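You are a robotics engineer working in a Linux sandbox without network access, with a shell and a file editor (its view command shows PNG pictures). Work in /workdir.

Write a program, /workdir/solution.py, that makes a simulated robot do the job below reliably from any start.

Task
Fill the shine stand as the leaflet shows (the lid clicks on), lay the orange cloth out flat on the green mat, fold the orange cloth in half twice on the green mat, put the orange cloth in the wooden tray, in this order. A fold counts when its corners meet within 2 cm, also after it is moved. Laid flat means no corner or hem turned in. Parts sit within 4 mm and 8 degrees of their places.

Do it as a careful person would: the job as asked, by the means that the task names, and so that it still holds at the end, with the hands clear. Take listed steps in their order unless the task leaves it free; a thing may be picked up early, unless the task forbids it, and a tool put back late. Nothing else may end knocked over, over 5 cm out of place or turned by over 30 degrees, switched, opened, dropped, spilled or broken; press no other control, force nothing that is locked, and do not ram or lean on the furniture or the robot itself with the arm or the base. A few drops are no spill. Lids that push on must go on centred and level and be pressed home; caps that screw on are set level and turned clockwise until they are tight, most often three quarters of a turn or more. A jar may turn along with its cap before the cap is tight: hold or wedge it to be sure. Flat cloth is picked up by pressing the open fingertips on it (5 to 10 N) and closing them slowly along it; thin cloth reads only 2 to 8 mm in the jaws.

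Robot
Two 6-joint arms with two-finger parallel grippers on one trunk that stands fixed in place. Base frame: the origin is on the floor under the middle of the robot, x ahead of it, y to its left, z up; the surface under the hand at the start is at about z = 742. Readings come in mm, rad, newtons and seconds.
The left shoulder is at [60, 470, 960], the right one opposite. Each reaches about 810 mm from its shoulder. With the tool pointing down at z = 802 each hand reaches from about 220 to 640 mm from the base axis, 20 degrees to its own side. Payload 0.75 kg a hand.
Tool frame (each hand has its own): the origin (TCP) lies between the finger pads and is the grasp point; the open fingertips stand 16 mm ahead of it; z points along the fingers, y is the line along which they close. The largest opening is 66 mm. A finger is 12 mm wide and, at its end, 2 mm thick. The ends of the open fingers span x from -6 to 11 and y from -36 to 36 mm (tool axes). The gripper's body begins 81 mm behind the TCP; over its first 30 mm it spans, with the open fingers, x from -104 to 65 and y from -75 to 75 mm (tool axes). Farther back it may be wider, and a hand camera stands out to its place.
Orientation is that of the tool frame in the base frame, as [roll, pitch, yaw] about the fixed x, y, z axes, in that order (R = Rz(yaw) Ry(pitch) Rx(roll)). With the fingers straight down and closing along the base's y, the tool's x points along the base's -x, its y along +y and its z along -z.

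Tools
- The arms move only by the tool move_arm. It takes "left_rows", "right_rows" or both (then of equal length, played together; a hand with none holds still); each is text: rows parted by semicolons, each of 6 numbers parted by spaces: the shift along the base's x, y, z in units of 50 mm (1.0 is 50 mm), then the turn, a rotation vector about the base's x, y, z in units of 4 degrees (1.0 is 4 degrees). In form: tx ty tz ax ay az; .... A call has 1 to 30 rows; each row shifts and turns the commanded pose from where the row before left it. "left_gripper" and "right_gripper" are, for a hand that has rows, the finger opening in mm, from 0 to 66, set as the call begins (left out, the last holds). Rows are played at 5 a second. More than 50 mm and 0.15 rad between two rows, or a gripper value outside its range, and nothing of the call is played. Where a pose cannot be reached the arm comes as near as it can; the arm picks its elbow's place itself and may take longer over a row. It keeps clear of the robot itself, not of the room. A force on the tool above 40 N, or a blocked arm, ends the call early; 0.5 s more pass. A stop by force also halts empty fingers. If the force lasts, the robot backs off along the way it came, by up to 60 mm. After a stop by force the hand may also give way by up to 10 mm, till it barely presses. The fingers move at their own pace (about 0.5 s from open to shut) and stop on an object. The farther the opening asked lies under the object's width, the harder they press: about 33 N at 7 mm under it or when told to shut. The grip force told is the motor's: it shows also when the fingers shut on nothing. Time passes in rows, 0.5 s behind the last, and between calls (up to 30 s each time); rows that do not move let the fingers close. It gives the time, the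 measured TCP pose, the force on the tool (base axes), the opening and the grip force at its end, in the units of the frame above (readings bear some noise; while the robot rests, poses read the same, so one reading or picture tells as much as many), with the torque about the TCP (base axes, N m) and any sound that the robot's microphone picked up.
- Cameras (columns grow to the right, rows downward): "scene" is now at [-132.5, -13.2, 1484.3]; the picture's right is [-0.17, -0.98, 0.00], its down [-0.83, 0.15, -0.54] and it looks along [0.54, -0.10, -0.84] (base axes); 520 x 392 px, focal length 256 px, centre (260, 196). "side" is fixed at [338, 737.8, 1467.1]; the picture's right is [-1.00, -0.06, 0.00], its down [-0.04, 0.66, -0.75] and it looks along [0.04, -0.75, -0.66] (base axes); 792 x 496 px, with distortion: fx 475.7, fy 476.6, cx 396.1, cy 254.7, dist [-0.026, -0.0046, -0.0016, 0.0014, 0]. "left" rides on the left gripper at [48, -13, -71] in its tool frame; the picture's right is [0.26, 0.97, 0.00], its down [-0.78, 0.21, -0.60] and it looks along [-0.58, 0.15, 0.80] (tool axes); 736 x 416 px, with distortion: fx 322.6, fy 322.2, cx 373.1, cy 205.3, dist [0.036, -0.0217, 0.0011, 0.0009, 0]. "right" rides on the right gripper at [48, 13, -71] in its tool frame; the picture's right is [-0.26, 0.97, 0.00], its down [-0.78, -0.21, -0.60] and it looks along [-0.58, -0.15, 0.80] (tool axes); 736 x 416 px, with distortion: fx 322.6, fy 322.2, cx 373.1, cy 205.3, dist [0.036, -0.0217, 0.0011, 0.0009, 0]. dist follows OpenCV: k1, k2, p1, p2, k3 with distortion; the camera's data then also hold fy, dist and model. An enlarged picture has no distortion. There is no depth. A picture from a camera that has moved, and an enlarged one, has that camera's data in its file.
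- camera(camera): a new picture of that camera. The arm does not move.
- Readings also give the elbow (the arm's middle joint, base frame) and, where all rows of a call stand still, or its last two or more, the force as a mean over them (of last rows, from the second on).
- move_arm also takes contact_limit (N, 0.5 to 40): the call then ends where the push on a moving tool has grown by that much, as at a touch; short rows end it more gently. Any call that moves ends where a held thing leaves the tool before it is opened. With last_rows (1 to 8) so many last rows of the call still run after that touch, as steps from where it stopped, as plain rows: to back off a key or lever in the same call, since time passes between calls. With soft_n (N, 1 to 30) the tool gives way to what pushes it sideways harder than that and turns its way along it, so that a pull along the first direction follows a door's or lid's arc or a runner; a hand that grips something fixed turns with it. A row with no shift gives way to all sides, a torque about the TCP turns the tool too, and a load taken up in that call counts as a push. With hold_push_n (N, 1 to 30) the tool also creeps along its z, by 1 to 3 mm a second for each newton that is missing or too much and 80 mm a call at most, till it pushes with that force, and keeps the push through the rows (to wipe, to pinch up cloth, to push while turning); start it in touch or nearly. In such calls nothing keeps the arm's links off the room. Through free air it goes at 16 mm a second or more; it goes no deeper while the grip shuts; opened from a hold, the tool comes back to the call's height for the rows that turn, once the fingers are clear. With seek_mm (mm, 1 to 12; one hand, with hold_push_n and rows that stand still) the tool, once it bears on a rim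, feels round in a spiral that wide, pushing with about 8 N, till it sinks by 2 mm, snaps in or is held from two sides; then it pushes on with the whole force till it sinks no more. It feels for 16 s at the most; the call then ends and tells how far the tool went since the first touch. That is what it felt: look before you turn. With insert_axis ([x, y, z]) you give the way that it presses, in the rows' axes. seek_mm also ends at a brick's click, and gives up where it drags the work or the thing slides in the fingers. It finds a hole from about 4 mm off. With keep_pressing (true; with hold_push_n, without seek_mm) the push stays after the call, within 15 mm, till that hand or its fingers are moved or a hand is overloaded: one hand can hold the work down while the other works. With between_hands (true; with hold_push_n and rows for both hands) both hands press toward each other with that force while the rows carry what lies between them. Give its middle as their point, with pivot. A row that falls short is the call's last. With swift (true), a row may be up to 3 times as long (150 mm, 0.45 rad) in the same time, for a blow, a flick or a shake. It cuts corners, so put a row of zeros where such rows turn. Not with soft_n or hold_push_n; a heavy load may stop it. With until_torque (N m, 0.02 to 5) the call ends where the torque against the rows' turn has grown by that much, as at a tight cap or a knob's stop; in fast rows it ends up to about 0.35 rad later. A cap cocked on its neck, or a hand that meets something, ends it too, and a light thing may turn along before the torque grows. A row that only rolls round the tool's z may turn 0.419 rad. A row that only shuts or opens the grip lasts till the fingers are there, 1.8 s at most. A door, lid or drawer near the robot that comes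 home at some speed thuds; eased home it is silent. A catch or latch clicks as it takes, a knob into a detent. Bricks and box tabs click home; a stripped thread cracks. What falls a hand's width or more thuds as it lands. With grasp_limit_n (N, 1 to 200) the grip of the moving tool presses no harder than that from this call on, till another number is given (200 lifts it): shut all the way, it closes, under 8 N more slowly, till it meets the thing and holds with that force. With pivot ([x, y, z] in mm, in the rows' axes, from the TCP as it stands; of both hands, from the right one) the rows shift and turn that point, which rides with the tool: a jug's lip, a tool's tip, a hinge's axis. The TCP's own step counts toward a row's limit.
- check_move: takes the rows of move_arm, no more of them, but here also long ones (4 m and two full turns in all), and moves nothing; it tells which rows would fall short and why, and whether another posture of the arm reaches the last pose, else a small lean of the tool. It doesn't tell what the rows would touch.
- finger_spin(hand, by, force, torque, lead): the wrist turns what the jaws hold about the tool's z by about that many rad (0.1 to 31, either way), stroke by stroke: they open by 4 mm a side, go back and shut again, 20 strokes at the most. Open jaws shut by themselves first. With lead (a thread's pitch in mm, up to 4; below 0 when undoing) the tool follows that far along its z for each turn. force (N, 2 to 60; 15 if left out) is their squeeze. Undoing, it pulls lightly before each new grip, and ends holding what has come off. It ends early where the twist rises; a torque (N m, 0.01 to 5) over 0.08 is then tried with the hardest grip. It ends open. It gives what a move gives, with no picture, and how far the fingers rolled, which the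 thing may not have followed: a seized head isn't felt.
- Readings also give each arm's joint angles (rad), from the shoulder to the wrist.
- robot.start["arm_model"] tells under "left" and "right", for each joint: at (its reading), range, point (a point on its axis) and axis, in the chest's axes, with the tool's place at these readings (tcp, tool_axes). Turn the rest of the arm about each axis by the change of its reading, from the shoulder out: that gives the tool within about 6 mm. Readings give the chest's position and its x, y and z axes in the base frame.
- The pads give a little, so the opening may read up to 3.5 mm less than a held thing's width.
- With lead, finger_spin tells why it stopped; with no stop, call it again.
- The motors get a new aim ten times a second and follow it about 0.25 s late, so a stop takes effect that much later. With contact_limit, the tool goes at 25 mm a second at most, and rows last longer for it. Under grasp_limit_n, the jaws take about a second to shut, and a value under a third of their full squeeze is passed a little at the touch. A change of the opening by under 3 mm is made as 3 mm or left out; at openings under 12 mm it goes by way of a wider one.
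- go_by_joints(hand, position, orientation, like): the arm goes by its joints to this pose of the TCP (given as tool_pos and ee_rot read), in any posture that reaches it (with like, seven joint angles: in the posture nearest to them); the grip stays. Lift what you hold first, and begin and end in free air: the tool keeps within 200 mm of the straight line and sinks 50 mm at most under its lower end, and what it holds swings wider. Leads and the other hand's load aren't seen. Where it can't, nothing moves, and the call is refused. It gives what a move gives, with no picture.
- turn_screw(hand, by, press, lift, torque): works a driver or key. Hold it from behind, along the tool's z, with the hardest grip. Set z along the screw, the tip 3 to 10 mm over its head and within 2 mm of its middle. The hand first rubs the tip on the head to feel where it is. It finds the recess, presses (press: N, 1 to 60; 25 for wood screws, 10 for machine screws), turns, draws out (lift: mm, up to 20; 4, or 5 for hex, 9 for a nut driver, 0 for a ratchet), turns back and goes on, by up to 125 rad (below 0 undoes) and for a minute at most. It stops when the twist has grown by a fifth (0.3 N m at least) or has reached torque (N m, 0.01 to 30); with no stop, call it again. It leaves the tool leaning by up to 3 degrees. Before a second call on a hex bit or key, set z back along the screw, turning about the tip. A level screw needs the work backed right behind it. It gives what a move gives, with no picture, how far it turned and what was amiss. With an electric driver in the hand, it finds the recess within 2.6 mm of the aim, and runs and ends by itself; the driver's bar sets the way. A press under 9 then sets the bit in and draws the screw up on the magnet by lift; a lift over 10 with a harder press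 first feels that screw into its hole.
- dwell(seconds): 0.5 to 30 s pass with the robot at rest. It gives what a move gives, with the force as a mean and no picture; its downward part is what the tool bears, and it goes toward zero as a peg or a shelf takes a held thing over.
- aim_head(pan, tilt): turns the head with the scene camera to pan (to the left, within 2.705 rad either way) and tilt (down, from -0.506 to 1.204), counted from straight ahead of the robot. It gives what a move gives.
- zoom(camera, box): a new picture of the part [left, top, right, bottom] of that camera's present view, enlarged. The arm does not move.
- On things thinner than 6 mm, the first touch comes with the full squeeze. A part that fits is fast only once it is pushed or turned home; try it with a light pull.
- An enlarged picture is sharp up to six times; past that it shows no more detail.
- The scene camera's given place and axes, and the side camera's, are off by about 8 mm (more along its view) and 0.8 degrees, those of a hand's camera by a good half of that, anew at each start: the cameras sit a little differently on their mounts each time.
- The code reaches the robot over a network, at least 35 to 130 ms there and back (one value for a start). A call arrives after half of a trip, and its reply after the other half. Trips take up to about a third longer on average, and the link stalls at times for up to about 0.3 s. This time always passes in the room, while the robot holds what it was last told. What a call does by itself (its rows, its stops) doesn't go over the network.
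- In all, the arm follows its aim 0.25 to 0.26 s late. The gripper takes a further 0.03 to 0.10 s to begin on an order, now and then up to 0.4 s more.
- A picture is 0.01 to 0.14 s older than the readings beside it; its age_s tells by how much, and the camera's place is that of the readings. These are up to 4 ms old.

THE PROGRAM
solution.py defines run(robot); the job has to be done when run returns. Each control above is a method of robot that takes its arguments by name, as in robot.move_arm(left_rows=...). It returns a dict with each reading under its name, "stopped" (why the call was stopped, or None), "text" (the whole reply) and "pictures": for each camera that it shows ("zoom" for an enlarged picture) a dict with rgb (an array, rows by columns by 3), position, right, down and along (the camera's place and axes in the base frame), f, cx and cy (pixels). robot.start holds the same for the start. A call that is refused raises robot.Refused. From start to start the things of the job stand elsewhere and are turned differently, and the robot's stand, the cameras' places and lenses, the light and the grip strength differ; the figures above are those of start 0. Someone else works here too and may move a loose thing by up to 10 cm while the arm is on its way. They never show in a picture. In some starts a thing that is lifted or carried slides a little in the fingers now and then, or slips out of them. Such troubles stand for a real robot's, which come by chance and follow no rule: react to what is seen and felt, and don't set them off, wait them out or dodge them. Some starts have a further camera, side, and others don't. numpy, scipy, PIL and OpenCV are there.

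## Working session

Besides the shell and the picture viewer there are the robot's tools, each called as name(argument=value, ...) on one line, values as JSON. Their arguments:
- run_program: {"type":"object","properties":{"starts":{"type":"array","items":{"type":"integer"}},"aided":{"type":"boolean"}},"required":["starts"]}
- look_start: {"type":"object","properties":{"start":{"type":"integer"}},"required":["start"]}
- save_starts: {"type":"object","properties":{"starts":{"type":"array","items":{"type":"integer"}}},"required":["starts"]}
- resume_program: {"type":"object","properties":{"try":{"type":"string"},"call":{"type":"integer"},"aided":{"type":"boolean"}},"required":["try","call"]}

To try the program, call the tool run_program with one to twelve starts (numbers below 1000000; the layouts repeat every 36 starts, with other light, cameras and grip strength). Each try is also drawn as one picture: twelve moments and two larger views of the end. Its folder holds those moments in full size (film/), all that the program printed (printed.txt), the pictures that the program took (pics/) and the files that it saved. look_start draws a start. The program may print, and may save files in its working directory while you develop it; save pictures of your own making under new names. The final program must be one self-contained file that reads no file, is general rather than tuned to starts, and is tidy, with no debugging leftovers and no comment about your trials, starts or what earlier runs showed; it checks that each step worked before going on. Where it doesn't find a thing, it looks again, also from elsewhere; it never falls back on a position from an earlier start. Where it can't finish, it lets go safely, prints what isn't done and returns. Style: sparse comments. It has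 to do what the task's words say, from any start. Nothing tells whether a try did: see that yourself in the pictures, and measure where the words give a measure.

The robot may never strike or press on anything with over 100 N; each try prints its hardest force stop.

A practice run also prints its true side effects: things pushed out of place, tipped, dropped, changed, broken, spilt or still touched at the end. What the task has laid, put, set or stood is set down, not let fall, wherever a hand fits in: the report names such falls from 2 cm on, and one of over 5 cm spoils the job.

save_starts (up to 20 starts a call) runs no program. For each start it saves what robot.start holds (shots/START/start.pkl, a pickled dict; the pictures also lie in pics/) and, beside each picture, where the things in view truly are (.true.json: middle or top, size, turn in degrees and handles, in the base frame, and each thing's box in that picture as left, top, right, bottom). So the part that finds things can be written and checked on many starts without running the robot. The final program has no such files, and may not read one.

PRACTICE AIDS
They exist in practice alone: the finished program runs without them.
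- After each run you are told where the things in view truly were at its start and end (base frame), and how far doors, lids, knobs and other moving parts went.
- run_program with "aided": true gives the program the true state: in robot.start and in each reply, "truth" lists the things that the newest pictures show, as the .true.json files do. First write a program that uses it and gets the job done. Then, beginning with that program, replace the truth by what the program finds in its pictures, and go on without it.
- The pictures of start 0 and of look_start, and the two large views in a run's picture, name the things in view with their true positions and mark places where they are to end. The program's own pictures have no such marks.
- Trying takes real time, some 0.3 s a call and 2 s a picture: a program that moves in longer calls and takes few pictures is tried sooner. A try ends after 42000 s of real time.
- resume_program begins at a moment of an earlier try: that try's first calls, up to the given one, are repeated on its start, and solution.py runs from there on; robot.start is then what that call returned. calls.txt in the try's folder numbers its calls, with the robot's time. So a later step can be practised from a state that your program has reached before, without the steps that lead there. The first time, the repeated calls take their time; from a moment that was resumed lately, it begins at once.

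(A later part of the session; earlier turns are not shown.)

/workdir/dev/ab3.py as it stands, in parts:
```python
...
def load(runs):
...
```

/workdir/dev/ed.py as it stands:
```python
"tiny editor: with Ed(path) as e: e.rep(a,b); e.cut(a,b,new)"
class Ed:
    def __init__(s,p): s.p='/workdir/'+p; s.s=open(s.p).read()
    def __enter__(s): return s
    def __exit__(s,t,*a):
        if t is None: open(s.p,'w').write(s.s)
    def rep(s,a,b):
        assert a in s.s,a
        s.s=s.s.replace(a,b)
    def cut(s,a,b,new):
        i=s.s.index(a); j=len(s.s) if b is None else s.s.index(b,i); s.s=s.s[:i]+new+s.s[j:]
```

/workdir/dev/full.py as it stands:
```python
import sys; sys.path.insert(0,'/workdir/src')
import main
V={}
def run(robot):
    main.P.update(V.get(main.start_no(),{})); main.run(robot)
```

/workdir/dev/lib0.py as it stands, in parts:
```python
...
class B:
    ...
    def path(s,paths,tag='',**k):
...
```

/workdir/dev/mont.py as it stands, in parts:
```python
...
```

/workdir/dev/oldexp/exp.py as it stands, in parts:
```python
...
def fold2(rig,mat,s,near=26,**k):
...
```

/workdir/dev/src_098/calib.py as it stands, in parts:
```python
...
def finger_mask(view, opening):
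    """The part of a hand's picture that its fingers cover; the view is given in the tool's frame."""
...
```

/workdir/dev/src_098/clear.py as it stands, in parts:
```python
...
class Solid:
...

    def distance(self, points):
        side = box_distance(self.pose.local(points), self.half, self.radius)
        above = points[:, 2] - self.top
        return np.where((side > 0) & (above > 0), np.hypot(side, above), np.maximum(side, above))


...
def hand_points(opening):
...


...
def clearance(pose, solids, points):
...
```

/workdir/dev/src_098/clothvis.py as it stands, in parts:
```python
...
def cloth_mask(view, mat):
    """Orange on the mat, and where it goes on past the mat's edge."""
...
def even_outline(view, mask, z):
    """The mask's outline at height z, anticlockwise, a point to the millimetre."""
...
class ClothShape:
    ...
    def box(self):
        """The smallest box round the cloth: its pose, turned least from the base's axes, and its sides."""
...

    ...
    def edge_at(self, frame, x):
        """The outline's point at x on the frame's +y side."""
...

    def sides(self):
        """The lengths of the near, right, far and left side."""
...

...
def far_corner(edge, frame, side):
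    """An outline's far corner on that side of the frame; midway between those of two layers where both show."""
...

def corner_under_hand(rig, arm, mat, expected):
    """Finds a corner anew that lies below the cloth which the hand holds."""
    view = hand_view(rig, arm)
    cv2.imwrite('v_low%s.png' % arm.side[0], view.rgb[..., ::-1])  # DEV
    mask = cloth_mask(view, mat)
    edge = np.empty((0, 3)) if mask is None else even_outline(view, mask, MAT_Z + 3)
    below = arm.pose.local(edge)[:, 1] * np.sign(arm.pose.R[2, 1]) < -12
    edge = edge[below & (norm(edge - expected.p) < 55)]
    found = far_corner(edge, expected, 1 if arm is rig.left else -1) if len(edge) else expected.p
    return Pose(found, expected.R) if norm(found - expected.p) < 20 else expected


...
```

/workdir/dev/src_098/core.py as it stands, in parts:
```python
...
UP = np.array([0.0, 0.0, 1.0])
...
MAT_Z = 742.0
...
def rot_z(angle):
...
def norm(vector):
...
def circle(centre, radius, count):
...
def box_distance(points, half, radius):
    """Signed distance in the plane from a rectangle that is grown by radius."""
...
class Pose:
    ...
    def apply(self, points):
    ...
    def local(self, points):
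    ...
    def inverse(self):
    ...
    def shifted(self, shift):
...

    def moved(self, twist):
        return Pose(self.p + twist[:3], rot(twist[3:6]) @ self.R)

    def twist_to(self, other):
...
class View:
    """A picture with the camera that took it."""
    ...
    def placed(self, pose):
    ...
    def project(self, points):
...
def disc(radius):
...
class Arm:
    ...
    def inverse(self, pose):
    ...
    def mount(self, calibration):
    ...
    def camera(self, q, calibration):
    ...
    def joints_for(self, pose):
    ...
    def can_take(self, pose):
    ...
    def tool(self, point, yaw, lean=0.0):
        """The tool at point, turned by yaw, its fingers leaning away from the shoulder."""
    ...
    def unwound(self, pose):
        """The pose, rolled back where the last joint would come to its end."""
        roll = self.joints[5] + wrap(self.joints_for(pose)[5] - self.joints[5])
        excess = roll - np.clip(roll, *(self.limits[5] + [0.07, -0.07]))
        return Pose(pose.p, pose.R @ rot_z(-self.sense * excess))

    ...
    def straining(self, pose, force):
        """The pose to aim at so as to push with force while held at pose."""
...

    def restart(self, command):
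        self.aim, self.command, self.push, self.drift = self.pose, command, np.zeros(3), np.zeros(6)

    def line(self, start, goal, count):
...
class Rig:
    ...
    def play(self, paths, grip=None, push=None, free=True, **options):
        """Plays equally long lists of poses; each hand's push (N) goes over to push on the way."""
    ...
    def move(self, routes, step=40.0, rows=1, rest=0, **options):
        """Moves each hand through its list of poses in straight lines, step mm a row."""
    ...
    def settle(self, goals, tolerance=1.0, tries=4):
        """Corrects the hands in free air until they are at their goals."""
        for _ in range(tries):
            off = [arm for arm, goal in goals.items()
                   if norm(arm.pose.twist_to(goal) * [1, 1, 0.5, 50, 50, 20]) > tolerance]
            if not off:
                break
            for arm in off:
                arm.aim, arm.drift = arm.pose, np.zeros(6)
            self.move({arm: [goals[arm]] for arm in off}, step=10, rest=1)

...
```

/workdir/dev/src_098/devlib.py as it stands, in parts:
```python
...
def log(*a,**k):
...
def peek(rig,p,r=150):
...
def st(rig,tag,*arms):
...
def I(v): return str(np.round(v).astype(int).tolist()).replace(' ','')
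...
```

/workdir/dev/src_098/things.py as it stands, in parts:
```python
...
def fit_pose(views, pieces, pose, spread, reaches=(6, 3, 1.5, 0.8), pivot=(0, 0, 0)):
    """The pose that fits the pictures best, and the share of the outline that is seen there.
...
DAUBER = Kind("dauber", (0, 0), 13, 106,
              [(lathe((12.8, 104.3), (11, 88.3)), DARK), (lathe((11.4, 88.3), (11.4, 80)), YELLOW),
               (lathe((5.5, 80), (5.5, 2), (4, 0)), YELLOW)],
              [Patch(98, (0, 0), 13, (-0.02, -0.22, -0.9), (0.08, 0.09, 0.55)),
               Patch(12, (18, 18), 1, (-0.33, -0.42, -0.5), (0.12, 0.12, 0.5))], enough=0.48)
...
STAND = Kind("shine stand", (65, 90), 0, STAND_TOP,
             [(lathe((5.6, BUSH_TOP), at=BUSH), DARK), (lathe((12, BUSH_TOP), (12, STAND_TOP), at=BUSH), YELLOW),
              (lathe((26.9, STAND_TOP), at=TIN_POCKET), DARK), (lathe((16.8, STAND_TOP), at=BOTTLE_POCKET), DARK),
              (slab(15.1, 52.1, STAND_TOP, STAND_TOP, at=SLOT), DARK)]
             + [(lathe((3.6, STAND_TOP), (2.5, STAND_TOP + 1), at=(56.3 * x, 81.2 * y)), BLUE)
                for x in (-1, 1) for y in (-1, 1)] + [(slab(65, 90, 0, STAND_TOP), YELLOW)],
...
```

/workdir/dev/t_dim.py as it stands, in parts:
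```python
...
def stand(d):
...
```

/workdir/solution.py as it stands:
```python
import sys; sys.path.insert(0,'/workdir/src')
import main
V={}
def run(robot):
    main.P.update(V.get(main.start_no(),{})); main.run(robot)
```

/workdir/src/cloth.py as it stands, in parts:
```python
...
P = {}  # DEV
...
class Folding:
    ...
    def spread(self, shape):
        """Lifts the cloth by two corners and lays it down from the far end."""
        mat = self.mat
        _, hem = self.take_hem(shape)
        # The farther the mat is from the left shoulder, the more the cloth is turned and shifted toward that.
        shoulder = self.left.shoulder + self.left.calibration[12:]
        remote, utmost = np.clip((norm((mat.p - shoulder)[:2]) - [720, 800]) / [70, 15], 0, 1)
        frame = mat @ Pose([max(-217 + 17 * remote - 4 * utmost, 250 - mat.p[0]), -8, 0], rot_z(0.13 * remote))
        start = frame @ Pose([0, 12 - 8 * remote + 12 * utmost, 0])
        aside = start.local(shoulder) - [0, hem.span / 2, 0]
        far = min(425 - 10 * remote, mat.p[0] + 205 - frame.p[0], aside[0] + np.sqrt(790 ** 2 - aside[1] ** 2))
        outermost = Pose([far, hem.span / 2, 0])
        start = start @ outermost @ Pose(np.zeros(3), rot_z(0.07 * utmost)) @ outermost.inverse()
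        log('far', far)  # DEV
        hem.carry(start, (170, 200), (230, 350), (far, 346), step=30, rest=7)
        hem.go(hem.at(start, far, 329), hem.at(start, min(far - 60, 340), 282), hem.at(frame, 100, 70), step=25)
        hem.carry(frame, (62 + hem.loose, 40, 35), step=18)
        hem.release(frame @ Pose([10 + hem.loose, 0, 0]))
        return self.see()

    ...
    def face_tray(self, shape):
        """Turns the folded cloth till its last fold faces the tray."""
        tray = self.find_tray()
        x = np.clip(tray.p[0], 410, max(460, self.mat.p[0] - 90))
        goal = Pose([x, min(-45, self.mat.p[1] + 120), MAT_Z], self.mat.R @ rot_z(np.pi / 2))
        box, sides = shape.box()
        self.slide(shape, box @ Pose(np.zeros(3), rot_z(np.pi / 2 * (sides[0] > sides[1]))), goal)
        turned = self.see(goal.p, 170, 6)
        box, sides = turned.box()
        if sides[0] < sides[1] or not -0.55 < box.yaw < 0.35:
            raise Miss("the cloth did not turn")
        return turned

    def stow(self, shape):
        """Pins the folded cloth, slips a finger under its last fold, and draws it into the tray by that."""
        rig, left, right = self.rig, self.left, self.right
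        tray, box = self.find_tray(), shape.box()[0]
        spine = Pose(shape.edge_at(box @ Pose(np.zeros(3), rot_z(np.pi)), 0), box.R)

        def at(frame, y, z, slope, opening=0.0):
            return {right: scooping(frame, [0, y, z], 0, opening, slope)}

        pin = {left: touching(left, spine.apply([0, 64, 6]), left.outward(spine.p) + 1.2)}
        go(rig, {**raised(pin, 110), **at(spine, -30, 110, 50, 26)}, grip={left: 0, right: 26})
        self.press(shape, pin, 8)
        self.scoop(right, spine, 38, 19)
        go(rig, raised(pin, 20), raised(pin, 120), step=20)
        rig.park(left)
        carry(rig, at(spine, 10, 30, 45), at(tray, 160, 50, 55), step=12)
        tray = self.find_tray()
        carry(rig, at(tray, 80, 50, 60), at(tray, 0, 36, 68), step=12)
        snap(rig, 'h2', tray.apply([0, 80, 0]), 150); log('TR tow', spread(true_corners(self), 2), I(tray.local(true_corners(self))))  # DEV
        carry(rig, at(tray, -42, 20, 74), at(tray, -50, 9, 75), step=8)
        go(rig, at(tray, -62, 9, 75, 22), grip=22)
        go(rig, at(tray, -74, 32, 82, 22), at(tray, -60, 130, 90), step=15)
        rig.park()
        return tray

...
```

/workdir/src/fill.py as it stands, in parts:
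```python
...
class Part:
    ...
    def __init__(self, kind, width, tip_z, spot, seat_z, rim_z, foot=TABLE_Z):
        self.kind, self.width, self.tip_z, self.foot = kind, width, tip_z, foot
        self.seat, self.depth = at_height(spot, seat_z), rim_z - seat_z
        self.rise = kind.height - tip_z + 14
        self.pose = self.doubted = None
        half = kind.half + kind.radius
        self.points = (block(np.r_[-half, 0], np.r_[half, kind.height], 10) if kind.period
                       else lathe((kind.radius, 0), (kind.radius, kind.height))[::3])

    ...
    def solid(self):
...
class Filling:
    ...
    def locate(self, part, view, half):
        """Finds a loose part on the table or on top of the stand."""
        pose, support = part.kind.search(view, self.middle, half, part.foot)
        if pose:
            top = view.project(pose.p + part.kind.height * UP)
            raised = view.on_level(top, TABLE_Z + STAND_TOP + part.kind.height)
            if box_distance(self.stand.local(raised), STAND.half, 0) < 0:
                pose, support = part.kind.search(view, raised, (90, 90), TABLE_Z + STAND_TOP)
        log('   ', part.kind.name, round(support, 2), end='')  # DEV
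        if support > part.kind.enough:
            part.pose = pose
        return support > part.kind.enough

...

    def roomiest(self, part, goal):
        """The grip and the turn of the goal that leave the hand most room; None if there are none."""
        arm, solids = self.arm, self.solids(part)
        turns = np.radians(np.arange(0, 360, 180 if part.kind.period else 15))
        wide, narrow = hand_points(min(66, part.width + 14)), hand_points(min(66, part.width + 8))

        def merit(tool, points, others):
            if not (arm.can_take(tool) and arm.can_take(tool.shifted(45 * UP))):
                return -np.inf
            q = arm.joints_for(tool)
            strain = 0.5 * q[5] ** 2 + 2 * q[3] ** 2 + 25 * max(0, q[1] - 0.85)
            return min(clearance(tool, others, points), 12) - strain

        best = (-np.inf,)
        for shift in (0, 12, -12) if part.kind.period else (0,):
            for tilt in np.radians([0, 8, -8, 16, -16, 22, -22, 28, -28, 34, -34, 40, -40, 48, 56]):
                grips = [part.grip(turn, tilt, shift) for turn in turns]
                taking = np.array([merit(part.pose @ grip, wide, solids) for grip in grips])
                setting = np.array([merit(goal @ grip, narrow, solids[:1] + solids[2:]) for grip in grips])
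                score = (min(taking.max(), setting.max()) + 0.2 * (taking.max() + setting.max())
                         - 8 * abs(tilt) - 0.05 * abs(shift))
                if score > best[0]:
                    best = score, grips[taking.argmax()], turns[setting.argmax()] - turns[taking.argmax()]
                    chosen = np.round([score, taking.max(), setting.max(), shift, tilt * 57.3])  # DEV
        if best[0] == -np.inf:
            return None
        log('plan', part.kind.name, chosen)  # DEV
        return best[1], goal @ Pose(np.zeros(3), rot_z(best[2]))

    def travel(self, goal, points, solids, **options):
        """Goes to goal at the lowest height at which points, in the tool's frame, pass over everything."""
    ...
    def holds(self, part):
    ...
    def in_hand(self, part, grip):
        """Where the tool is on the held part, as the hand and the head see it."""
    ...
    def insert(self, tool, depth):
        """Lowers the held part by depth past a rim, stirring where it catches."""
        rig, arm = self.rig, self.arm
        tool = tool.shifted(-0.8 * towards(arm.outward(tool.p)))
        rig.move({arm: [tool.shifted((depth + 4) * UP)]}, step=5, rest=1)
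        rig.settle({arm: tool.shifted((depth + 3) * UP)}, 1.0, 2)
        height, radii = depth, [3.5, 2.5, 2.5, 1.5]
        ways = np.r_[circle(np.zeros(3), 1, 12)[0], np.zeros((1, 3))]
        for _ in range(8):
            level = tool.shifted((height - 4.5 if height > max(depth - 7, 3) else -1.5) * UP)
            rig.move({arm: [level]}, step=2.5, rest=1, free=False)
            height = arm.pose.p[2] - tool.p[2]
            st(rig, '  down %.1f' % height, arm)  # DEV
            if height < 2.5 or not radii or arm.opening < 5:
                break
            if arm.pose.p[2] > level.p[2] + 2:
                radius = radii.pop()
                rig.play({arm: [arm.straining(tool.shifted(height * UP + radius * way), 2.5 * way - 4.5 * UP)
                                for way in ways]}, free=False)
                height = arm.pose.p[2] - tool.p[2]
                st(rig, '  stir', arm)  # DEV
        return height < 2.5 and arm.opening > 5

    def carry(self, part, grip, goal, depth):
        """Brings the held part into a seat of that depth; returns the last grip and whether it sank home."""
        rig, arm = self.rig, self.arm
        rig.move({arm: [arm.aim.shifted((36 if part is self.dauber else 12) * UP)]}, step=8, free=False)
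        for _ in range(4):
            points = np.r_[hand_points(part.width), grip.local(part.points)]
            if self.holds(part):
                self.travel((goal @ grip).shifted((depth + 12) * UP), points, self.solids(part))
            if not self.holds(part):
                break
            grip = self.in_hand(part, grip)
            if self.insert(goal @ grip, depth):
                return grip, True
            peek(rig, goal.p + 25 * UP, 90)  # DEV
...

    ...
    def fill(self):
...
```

```bash
cd /workdir && cp src/fill.py dev/fill_101.py && cp src/cloth.py dev/cloth_101.py && PYTHONPATH=dev python3 - <<'E'
from ed import Ed
with Ed('src/fill.py') as e:
    e.rep("""        log('   ', part.kind.name, round(support, 2), end='')  # DEV
""","""        if pose and part is self.dauber and support <= DAUBER.enough:
            # It has room to lean in its holder.
            pose, support = fit_pose([view], DAUBER.pieces, pose, [6, 6, 0, 0.04, 0.04, 0], (9, 6, 3, 1.5, 0.8))
        log('   ', part.kind.name, round(support, 2), end='')  # DEV
""")
    e.rep("""        half = kind.half + kind.radius
""","""        self.turns = np.radians(np.arange(-180, 180, 180 if kind.period else 15))
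        half = kind.half + kind.radius
""")
    e.cut("    def roomiest(self","        best = (-np.inf,)",'''    def merit(self, tool, points, solids):
        """How much room the hand has at that pose, less the strain on the arm."""
        arm = self.arm
        if not (arm.can_take(tool) and arm.can_take(tool.shifted(45 * UP))):
            return -np.inf
        q = arm.joints_for(tool)
        return min(clearance(tool, solids, points), 12) - 0.5 * q[5] ** 2 - 2 * q[3] ** 2 - 25 * max(0, q[1] - 0.85)

    def roomiest(self, part, goal):
        """The grip and the turn of the goal that leave the hand most room; None if there are none."""
        solids, turns = self.solids(part), part.turns
        wide, narrow = hand_points(min(66, part.width + 14)), hand_points(min(66, part.width + 8))
''')
    e.rep("np.array([merit(part.pose @ grip","np.array([self.merit(part.pose @ grip")
    e.rep("np.array([merit(goal @ grip","np.array([self.merit(goal @ grip")
    e.rep("""        return best[1], goal @ Pose(np.zeros(3), rot_z(best[2]))
""","""        return best[1], goal.turned(best[2])

    def turned_clear(self, part, goal, grip):
        \"\"\"The goal, turned where a changed grip would leave the hand too little room at it.\"\"\"
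        beside = [solid for solid in self.solids(part) if not solid.covers(goal.p)]
        hand = hand_points(min(66, part.width + 8))
        turns = sorted(part.turns, key=abs)
        merits = [min(self.merit(goal.turned(turn) @ grip, hand, beside), 3) - 3 * abs(turn) for turn in turns]
        if np.argmax(merits): log('  TURNED', turns[np.argmax(merits)], merits[0], max(merits))  # DEV
        return goal.turned(turns[np.argmax(merits)])
""")
    e.cut("        height, radii = depth, [3.5","    def carry(",'''        height, radii = depth, [3.5, 2.5, 2.5, 1.5]
        safely_in = np.clip(depth - 5, 3, 5)
        ways = np.r_[circle(np.zeros(3), 1, 12)[0], np.zeros((1, 3))]
        for _ in range(10):
            level = height - 4.5 if height > max(depth - 7, 4.5) else min(height - 7, -1.5)
            rig.move({arm: [tool.shifted(level * UP)]}, step=2.5, rest=1, free=False)
            before, height = height, arm.pose.p[2] - tool.p[2]
            caught = height > min(before - 1, depth - 2.5)
            st(rig, '  down %.1f' % height, arm)  # DEV
            if height < (safely_in if caught else 2.5) or (caught and not radii) or arm.opening < 5:
                break
            if caught:
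                radius = radii.pop()
                rig.play({arm: [arm.straining(tool.shifted(height * UP + radius * way), 2.5 * way - 4.5 * UP)
                                for way in ways]}, free=False)
                height = arm.pose.p[2] - tool.p[2]
                st(rig, '  stir', arm)  # DEV
                arm.aim_anew()
        return height < safely_in and arm.opening > 5

''')
    e.cut("        for _ in range(4):\n            points = np.r_[hand_points(part.width)","            peek(",'''        for _ in range(5):
            points = np.r_[hand_points(part.width), grip.local(part.points)]
            if self.holds(part):
                goal = self.turned_clear(part, goal, grip)
                self.travel((goal @ grip).shifted((depth + 12) * UP), points, self.solids(part))
            if not self.holds(part):
                break
            planned, grip = grip, self.in_hand(part, grip)
            if norm(planned.twist_to(grip)[3:]) < 0.1 and self.insert(goal @ grip, depth):
                return grip, True
''')
    e.rep("if box_distance(self.stand.local(raised), STAND.half, 0) < 0:","if box_distance(self.stand.local(raised), STAND.half, 0) < 0:")
with Ed('src/core.py') as e:
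    e.rep("""    def moved(self, twist):
        return Pose(self.p + twist[:3]""","""    def turned(self, angle):
        return Pose(self.p, self.R @ rot_z(angle))

    def moved(self, twist):
        return Pose(self.p + twist[:3]""")
    e.rep("""    def restart(self, command):
        self.aim, self.command, self.push, self.drift = self.pose, command, np.zeros(3), np.zeros(6)
""","""    def aim_anew(self):
        \"\"\"Lets the next move begin where the tool really is.\"\"\"
        self.aim, self.drift = self.pose, np.zeros(6)

    def restart(self, command):
        self.aim_anew()
        self.command, self.push = command, np.zeros(3)
""")
    e.rep("""                arm.aim, arm.drift = arm.pose, np.zeros(6)
""","""                arm.aim_anew()
""")
    e.rep("return Pose(pose.p, pose.R @ rot_z(-self.sense * excess))","return pose.turned(-self.sense * excess)")
with Ed('src/clear.py') as e:
    e.rep("""    def distance(self, points):""","""    def covers(self, point):
        return box_distance(self.pose.local(point), self.half, self.radius) < 0

    def distance(self, points):""")
with Ed('src/cloth.py') as e:
    e.rep("start = start @ outermost @ Pose(np.zeros(3), rot_z(0.07 * utmost)) @ outermost.inverse()","start = start @ outermost.turned(0.07 * utmost) @ outermost.inverse()")
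    e.rep("box @ Pose(np.zeros(3), rot_z(np.pi / 2 * (sides[0] > sides[1])))","box.turned(np.pi / 2 * (sides[0] > sides[1]))")
    e.rep("shape.edge_at(box @ Pose(np.zeros(3), rot_z(np.pi)), 0)","shape.edge_at(box.turned(np.pi), 0)")
E
grep -n "Pose(np.zeros(3), rot" src/*.py; ls runs/101_start444/*lost*; cat > tmp/d.py <<'E'
import sys,pickle,glob; sys.path.insert(0,'src')
from fill import *
import devlib; devlib._f=sys.stdout
rig,ex=None,None
mat=pickle.load(open('runs/101_start480/filled.pkl','rb'))[1]['mat']
f=Filling(type('R',(),dict(left=None))(),mat); f.stand=mat@Pose([25.5,325,-2])
for p in sorted(glob.glob('runs/101_start444/*lost*')):
    v,=pickle.load(open(p,'rb')); f.dauber.pose=None
    ok=f.locate(f.dauber,v,(330,400)); P=f.dauber.pose
    print(ok, P and (mat.local(P.apply([0,0,53]))+[545,-200,742], P.R[:,2]*57))
E
python3 tmp/d.py
```

```text
runs/101_start444/k21 lost.pkl
runs/101_start444/k22 lost.pkl
runs/101_start444/k23 lost.pkl
runs/101_start444/k24 lost.pkl
runs/101_start444/k25 lost.pkl
runs/101_start444/k26 lost.pkl
    dauber 0.59True (array([453.1, 230.5, 796. ]), array([10.5, -3.4, 55.9]))
    dauber 0.62True (array([452.8, 230.3, 795.9]), array([11. , -3.2, 55.8]))
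    dauber 0.54True (array([455.7, 230.3, 796.6]), array([ 5.3, -4.6, 56.6]))
    dauber 0.7True (array([462. , 228.8, 796.9]), array([-3.4, -2.2, 56.9]))
    dauber 0.0False None
    dauber 0.0False None
```

```bash
cd /workdir && PYTHONPATH=dev python3 - <<'E'
from ed import Ed
with Ed('src/fill.py') as e:
    e.rep("""        if pose and part is self.dauber and support <= DAUBER.enough:
            # It has room to lean in its holder.
            pose, support = fit_pose([view], DAUBER.pieces, pose, [6, 6, 0, 0.04, 0.04, 0], (9, 6, 3, 1.5, 0.8))
""","""        if part is self.dauber and part.pose and support <= DAUBER.enough:
            # It has room to lean in its holder.
            pose, support = fit_pose([view], DAUBER.pieces, Pose(part.pose.p), [0.1, 0.1, 0, 0.04, 0.04, 0],
                                     (12, 9, 6, 3, 1.5, 0.8))
""")
E
sed -i 's/f.dauber.pose=None/f.dauber.pose=Pose(mat.apply([455-545,230+200,2]))/' tmp/d.py; python3 tmp/d.py
```

```text
    dauber 0.64True (array([457.7, 231.7, 796.7]), array([ 2.9, -5.5, 56.7]))
    dauber 0.66True (array([457.6, 231.5, 796.7]), array([ 2.8, -5.6, 56.7]))
    dauber 0.58True (array([457.6, 231.4, 796.6]), array([ 2.8, -6.1, 56.6]))
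    dauber 0.64True (array([457.4, 230.1, 796.8]), array([ 2.6, -3.8, 56.8]))
    dauber 0.0False (array([455., 230., 797.]), array([ 0.,  0., 57.]))
    dauber 0.0False (array([455., 230., 797.]), array([ 0.,  0., 57.]))
```

```bash
cd /workdir && for s in 356 248 284; do sed -n '/RESULT f1/,/RESULT pat/p' runs/101_start$s/log.txt | grep -E "TR (held|drift|low|set|out|sw1)|apex|RESULT|is_folded2|TEXT" | cut -c1-170; echo; done; python3 dev/mont.py 4 440 runs/101_start356/v_{apex,lowr,fold2,pat}.png runs/101_start248/v_{apex,lowr,fold2,pat}.png runs/101_start284/v_{apex,lowr,fold2,pat}.png
```

```text
RESULT f1 xy 10 3d 10 [[8, -4, 3], [0, -7, 1]]
TR held [23,17] [[22,-3,17],[20,3,9]] 2.2
TEXT sing 387 right q4 0.17 span 374 [('fold_again', 416), ('attempt', 170)]
TR sw1 [[-10,29,56],[269,21,1],[275,16,1],[-6,37,50]]
NOTE apex FL,FR,NR,NL [[-241,-12,129],[-9,0,1],[-2,-4,1],[-238,-5,126]] seen 
TR drift [-29,-17] [[10,168],[16,163]]
TR low [[14,36,57],[-3,17,1],[2,11,1],[9,39,50]]
TR set [[-1,15,27],[-4,16,1],[-1,6,2],[-7,19,20]] tip [-24,25,14] lag [-1,0,0] F [-5,-3,3] [22.0, 2.2]
TR out [[-9,-4,6],[-4,16,1],[-1,6,1],[-11,3,4]] tip [-22,-5,20] lag [2,-2,-1] F [6,3,-5] [22.0, 14.3]
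is_folded2 [157,191] 0.85 0 0 [-13,-2,0]
RESULT f2 xy 21 3d 21 [[-9,-4,6],[-4,16,1],[-1,6,1],[-11,3,4]]
RESULT pat xy 23 3d 24

RESULT f1 xy 16 3d 16 [[8, -5, 2], [-16, -3, 0]]
TR held [21,25] [[23,0,17],[21,0,26]] 2.3
TEXT sing 273 right q4 0.17 span 367 [('fold_again', 416), ('attempt', 170)]
TR sw1 [[-10,30,59],[269,20,1],[272,5,1],[-9,28,66]]
NOTE apex FL,FR,NR,NL [[-241,1,127],[-6,11,1],[-3,-5,1],[-239,-9,127]] seen 
TR drift [-22,-6] [[12,169],[15,167]]
TR low [[10,32,56],[-1,16,1],[0,-1,1],[3,23,60]]
TR set [[0,23,25],[-4,14,1],[-4,-4,1],[-7,15,31]] tip [-23,34,13] lag [0,0,-1] F [-1,-1,-3] [22.2, 2.3]
TR out [[2,9,7],[-4,14,1],[-5,-5,1],[-6,1,15]] tip [-23,-3,20] lag [0,-1,-1] F [6,2,-4] [22.2, 14.3]
is_folded2 [159,190] 0.86 5 0 [-4,-1,0]
RESULT f2 xy 19 3d 19 [[2,9,7],[-4,14,1],[-5,-5,1],[-6,1,15]]
RESULT pat xy 21 3d 21

RESULT f1 xy 7 3d 9 [[5, -4, 5], [-1, -5, 2]]
TR held [25,18] [[23,-3,17],[21,2,10]] 2.5
TEXT sing 254 right q4 0.17 span 373 [('fold_again', 416), ('attempt', 170)]
TR sw1 [[-11,28,56],[267,13,1],[271,11,2],[-6,35,51]]
NOTE apex FL,FR,NR,NL [[-242,-11,127],[-8,-3,1],[-3,-5,2],[-239,-6,123]] seen 
TR drift [-23,-5] [[3,170],[11,165]]
TR low [[9,22,57],[-5,2,1],[0,-1,2],[5,25,49]]
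TR set [[0,14,29],[-5,2,1],[-2,-5,2],[-6,17,21]] tip [-24,24,14] lag [1,-1,0] F [0,-1,1] [22.1, 2.5]
TR out [[-6,-8,11],[-5,1,1],[-3,-5,2],[-13,5,11]] tip [-26,-6,18] lag [-1,-2,-3] F [7,2,-4] [22.1, 14.3]
is_folded2 [157,182] 0.86 0 0 [-4,-5,0]
RESULT f2 xy 16 3d 17 [[-6,-8,11],[-5,1,1],[-3,-5,2],[-13,5,11]]
RESULT pat xy 17 3d 27
```

View /workdir/tmp/v.png

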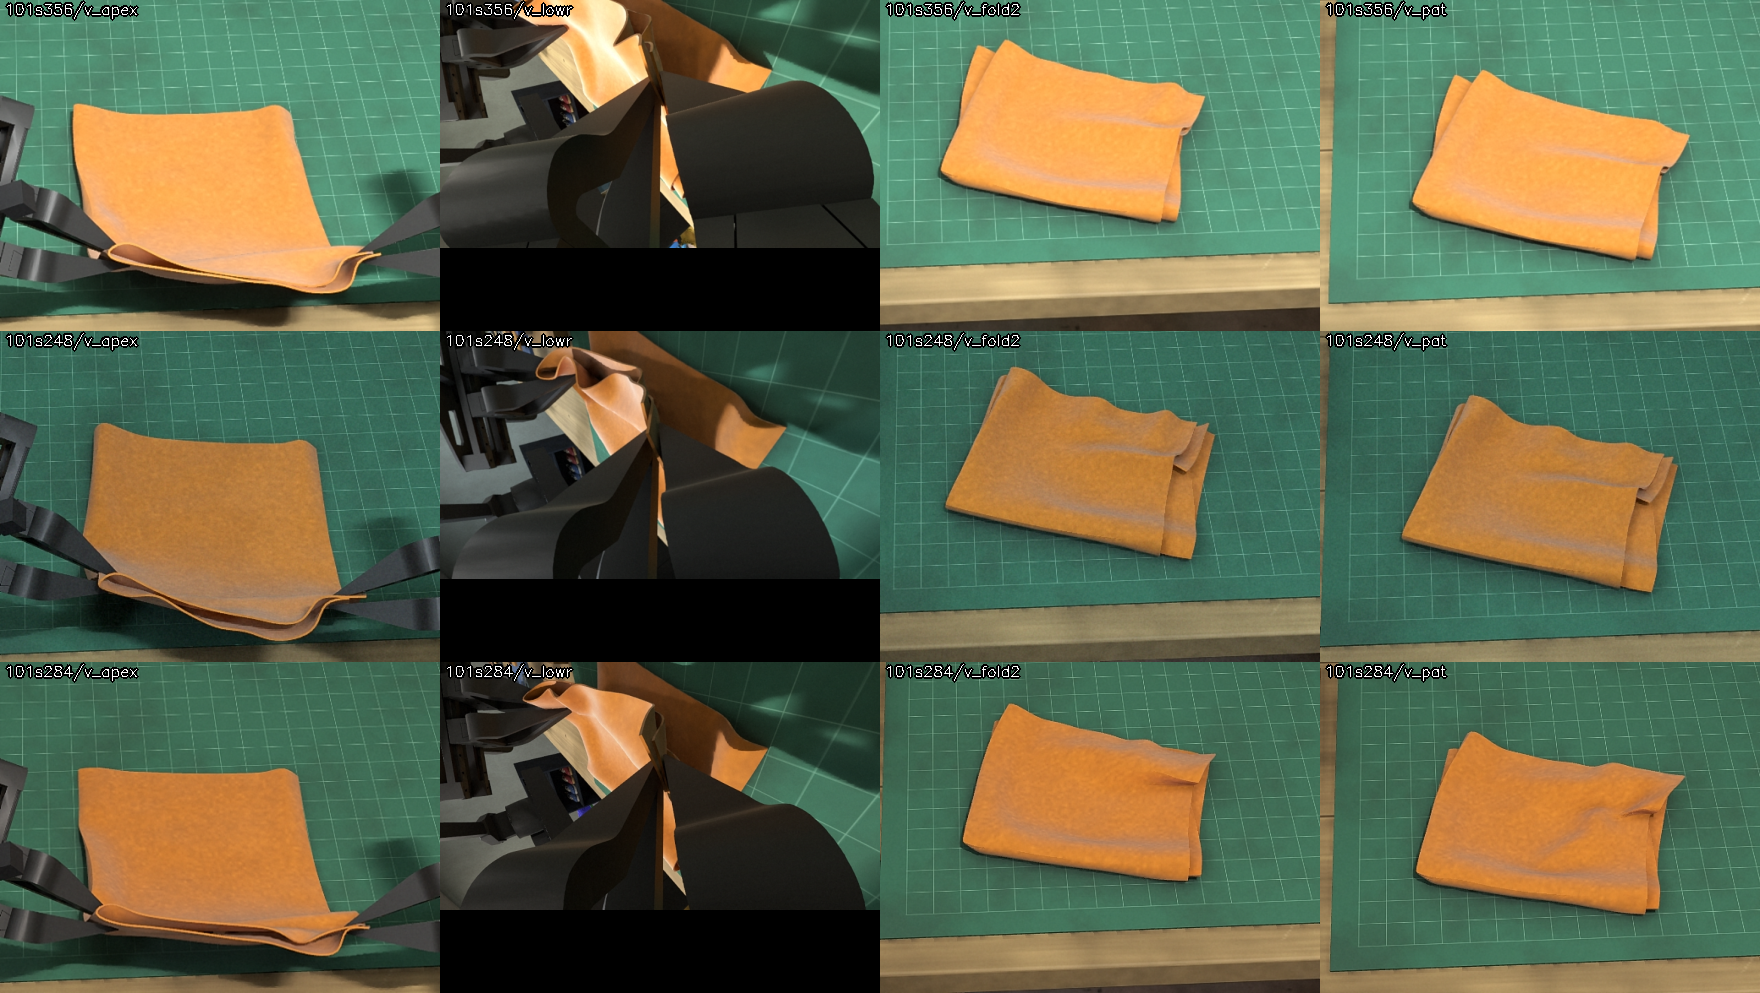

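```bash
cd /workdir && grep -n "def hand_view" -A14 src/calib.py; cat dev/t_low.py; ls runs/101_start356/pics | grep -E "right|left" | grep png | tail -8; cat runs/101_start356/pics/$(ls runs/101_start356/pics | grep right.json | tail -1) | head -c 900
```

```text
133:def hand_view(rig, arm):
134-    view = View(rig.robot.camera(camera=arm.side)["pictures"][arm.side]).placed(arm.mount(arm.calibration))
135-    view.hidden = finger_mask(view, arm.opening)
136-    return view.placed(arm.camera(arm.joints, arm.calibration))
137-
138-
139-def look_from_hand(rig, arm, point, turn=0.0, distance=190.0):
140-    """A picture from the empty hand with point in the clear space beyond the fingertips."""
141-    yaw = arm.outward(point) + turn
142-    pose = arm.easy_tool(point + distance * UP, yaw)
143-    for _ in range(4):
144-        camera = pose @ arm.mount(arm.calibration)
145-        pose = arm.easy_tool(pose.p + point - camera.apply(distance * unit([0, -0.25, 1])), yaw)
146-        pose = arm.easy_tool(at_height(pose.p, max(pose.p[2], TABLE_Z + 145)), yaw)
147-    rig.move({arm: [pose]}, grip=66, rest=3)
import sys,glob,pickle; sys.path.insert(0,'/workdir/src')
import devlib
from clothvis import *
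I=devlib.I
for f in sorted(glob.glob('/workdir/runs/%s*/k*low.pkl'%sys.argv[1])):
    view,mat,F,c=pickle.load(open(f,'rb'))
    s=ClothShape(view,cloth_mask(view,mat),MAT_Z+3)
    g=glob.glob(f.rsplit('/',1)[0]+'/k*fold2.pkl'); e=pickle.load(open(g[0],'rb'))[3] if g else c
    print(f.split('/')[3],'true FR',I(F.local(c)[1]),'NR',I(F.local(c)[2]),'sq',I(F.local(s.square_corner(F,(-1,-1)).p)[:2]),'cor',I(F.local(s.corner_toward(F,(-1,-1)).p)[:2]),'left',I(F.local(s.corner_toward(F,(-1,1)).p)[:2]),'end mid',I(F.local(e)[1:3].mean(0)))
430_right.png
440_right.png
441_left.png
450_right.png
453_right.png
491_right.png
493_right.png
496_right.png
{"position": [438.6, -141.5, 820.6], "right": [0.4143, 0.4911, 0.7662], "down": [0.5932, -0.7842, 0.1818], "along": [0.6901, 0.3793, -0.6164], "f": 322.6, "cx": 373.1, "cy": 205.3, "fy": 322.2, "dist": [0.036, -0.0217, 0.0011, 0.0009, 0], "model": "radial", "age_s": 0.04}
```

```bash
cd /workdir && cat > tmp/e.py <<'E'
import sys,pickle,glob,json,os; sys.path.insert(0,'src')
from cloth import *
import devlib; devlib._f=sys.stdout
def load(run):
    d='runs/%s/'%run
    rig,ex=pickle.load(open(d+'turn.pkl','rb')); mat=ex['mat']; arm=rig.right
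    want=cv2.imread(d+'v_lowr.png')
    for p in sorted(glob.glob(d+'pics/*right.png'))[::-1]:
        im=cv2.imread(p)
        if im.shape==want.shape and np.abs(im.astype(int)-want).mean()<1: break
    else: return
    j=json.load(open(p[:-3]+'json')); j['rgb']=want[...,::-1].copy(); v=View(j)
    arm.cocked=False; arm.reading=v.pose@arm.mount_as_read.inverse(); arm.joints=arm.inverse(arm.reading)
    v=v.placed(arm.mount(arm.calibration)); v.hidden=finger_mask(v,2.3); v=v.placed(arm.camera(arm.joints,arm.calibration))
    _,_,goal,c=pickle.load(open(sorted(glob.glob(d+'k*apex.pkl'))[-1],'rb'))
    _,_,place,c2=pickle.load(open(sorted(glob.glob(d+'k*fold2.pkl'))[-1],'rb'))
    L=[l for l in open(d+'log.txt') if l.startswith('TR low')][-1]; low=place.apply(eval(L[7:]))
    return arm,mat,v,goal@Pose([-19,-6,0]),low
if __name__=='__main__':
  for run in sys.argv[1:]:
    arm,mat,v,expected,low=load(run)
    mask=cloth_mask(v,mat); edge=even_outline(v,mask,MAT_Z+3)
    below=arm.pose.local(edge)[:,1]*np.sign(arm.pose.R[2,1])<-12
    e=edge[below&(norm(edge-expected.p)<55)]; f=far_corner(e,expected,-1)
    print(run,'found',I(expected.local(f)),'true',I(expected.local(low[1:3])))
    im=cv2.resize(v.rgb[...,::-1],None,fx=2,fy=2)
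    for p in v.project(e): cv2.circle(im,tuple(np.int32(p*2)),1,(255,0,0),-1)
    for p in v.project(low[1:3]): cv2.circle(im,tuple(np.int32(p*2)),4,(0,255,0),1)
    cv2.circle(im,tuple(np.int32(v.project(f+3*UP)*2)),5,(0,0,255),2)
    cv2.imwrite('tmp/e_%s.png'%run,im[:500,700:])
E
python3 tmp/e.py 101_start356 101_start248 101_start284 101_start320; python3 dev/mont.py 2 770 tmp/e_101_start{356,248,284,320}.png
```

```text
101_start356 found [-9,-13,0] true [[-13,6,1],[-8,0,1]]
101_start248 found [-1,1,0] true [[-4,16,1],[-3,-1,1]]
101_start284 found [-7,2,0] true [[-9,3,1],[-4,0,2]]
101_start320 found [-3,0,0] true [[-12,5,1],[-5,2,1]]
```

View /workdir/tmp/v.png

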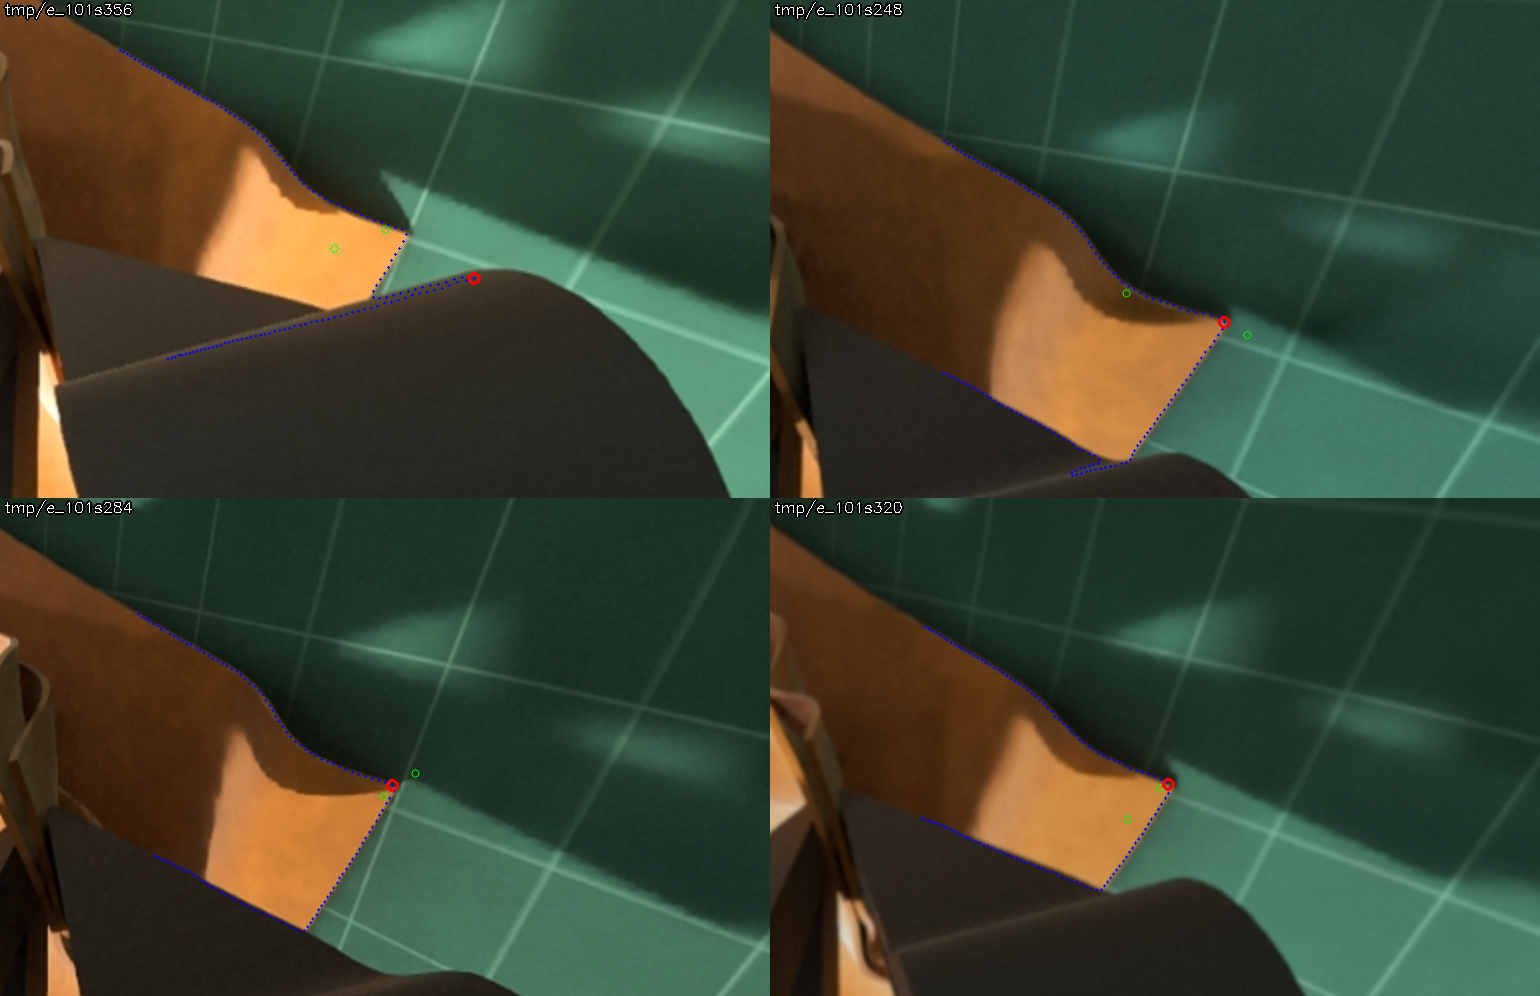

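```bash
cd /workdir && cat > tmp/f.py <<'E'
import sys; sys.path.insert(0,'tmp')
from e import *
E_=[]
for d in sorted(glob.glob('runs/09[4-7]_start*')+glob.glob('runs/10[01]_start*')):
    run=d[5:]
    try: arm,mat,v,expected,low=load(run)
    except Exception as ex: continue
    mask=cloth_mask(v,mat); out=[]
    for r in (0,4):
        m=cv2.morphologyEx(mask.astype(np.uint8),cv2.MORPH_OPEN,disc(r)) if r else mask
        edge=even_outline(v,m,MAT_Z+3)
        below=arm.pose.local(edge)[:,1]*np.sign(arm.pose.R[2,1])<-12
        e=edge[below&(norm(edge-expected.p)<55)]
        f=far_corner(e,expected,-1) if len(e) else expected.p+99
        out.append((expected.local(f)-expected.local(low[1:3]).mean(0))[:2])
    E_.append(out)
    if norm(out[0]-out[1])>2 or norm(out[1])>11: print(run,I(out),I(expected.local(low[1:3])[:,:2]))
E_=np.array(E_); print(len(E_),np.median(E_,0),E_.std(0))
E
python3 tmp/f.py
```

```text
101_start356 [[1,-17],[4,-6]] [[-13,6],[-8,0]]
56 [[ 3.2 -0.7]
 [ 3.2 -0.7]] [[2.5 3.4]
 [2.5 2.8]]
```

```bash
cd /workdir && PYTHONPATH=dev python3 - <<'E'
from ed import Ed
with Ed('src/clothvis.py') as e:
    e.rep("""    edge = np.empty((0, 3)) if mask is None else even_outline(view, mask, MAT_Z + 3)
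""","""    if mask is None:
        return expected
    # The gripper's rim mirrors the cloth in a thin streak.
    edge = even_outline(view, cv2.morphologyEx(mask.astype(np.uint8), cv2.MORPH_OPEN, disc(3)), MAT_Z + 3)
""")
E
sed -i 's/for r in (0,4)/for r in (0,3)/' tmp/f.py; python3 tmp/f.py; python3 -c "
import sys; sys.path.insert(0,'src'); import main"; cp dev/full.py solution.py; cat dev/reach2.py | head -30
```

```text
101_start356 [[1,-17],[3,-6]] [[-13,6],[-8,0]]
56 [[ 3.2 -0.7]
 [ 3.2 -0.6]] [[2.5 3.4]
 [2.5 2.9]]
import sys,pickle,time; sys.path.insert(0,'/workdir/src')
import fill; from fill import *
rig,ex=pickle.load(open('/workdir/cache/5.pkl','rb'))
out=[]; fill.log=lambda *a:out.append(' '.join(map(str,a)))
for mx in (545,595,645):
  for my in (-100,-150,-200,-250):
    mat=Pose([mx,my,MAT_Z]); f=Filling(rig,mat); f.stand=Pose([mx+25,my+325,TABLE_Z])
    f.tin.pose=Pose([mx-120,my+275,740]); f.lid.pose=Pose([mx-190,my+450,740]); f.brush.pose=Pose([mx-135,my+363,740],rot_z(2.84)); f.bottle.pose=Pose([mx-230,my+321,740]); f.dauber.pose=Pose([mx-90,my+430,744])
    f.fixed+=[Solid(f.stand,STAND.half,0,TABLE_Z+STAND_TOP),post(f.stand.apply(at_height(BUSH,0)),12,TABLE_Z+BUSH_TOP),Solid(Pose(f.dauber.pose.p),(20,20),0,TABLE_Z+HOLDER_TOP+2)]
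    out.clear()
    for p in f.parts:
        try: f.plan(p)
        except Trouble as e: out.append(str(e))
        p.pose=f.goal(p)
    print(mx,my,' | '.join(o.replace('plan ','') for o in out if o!='lean 0'))
```

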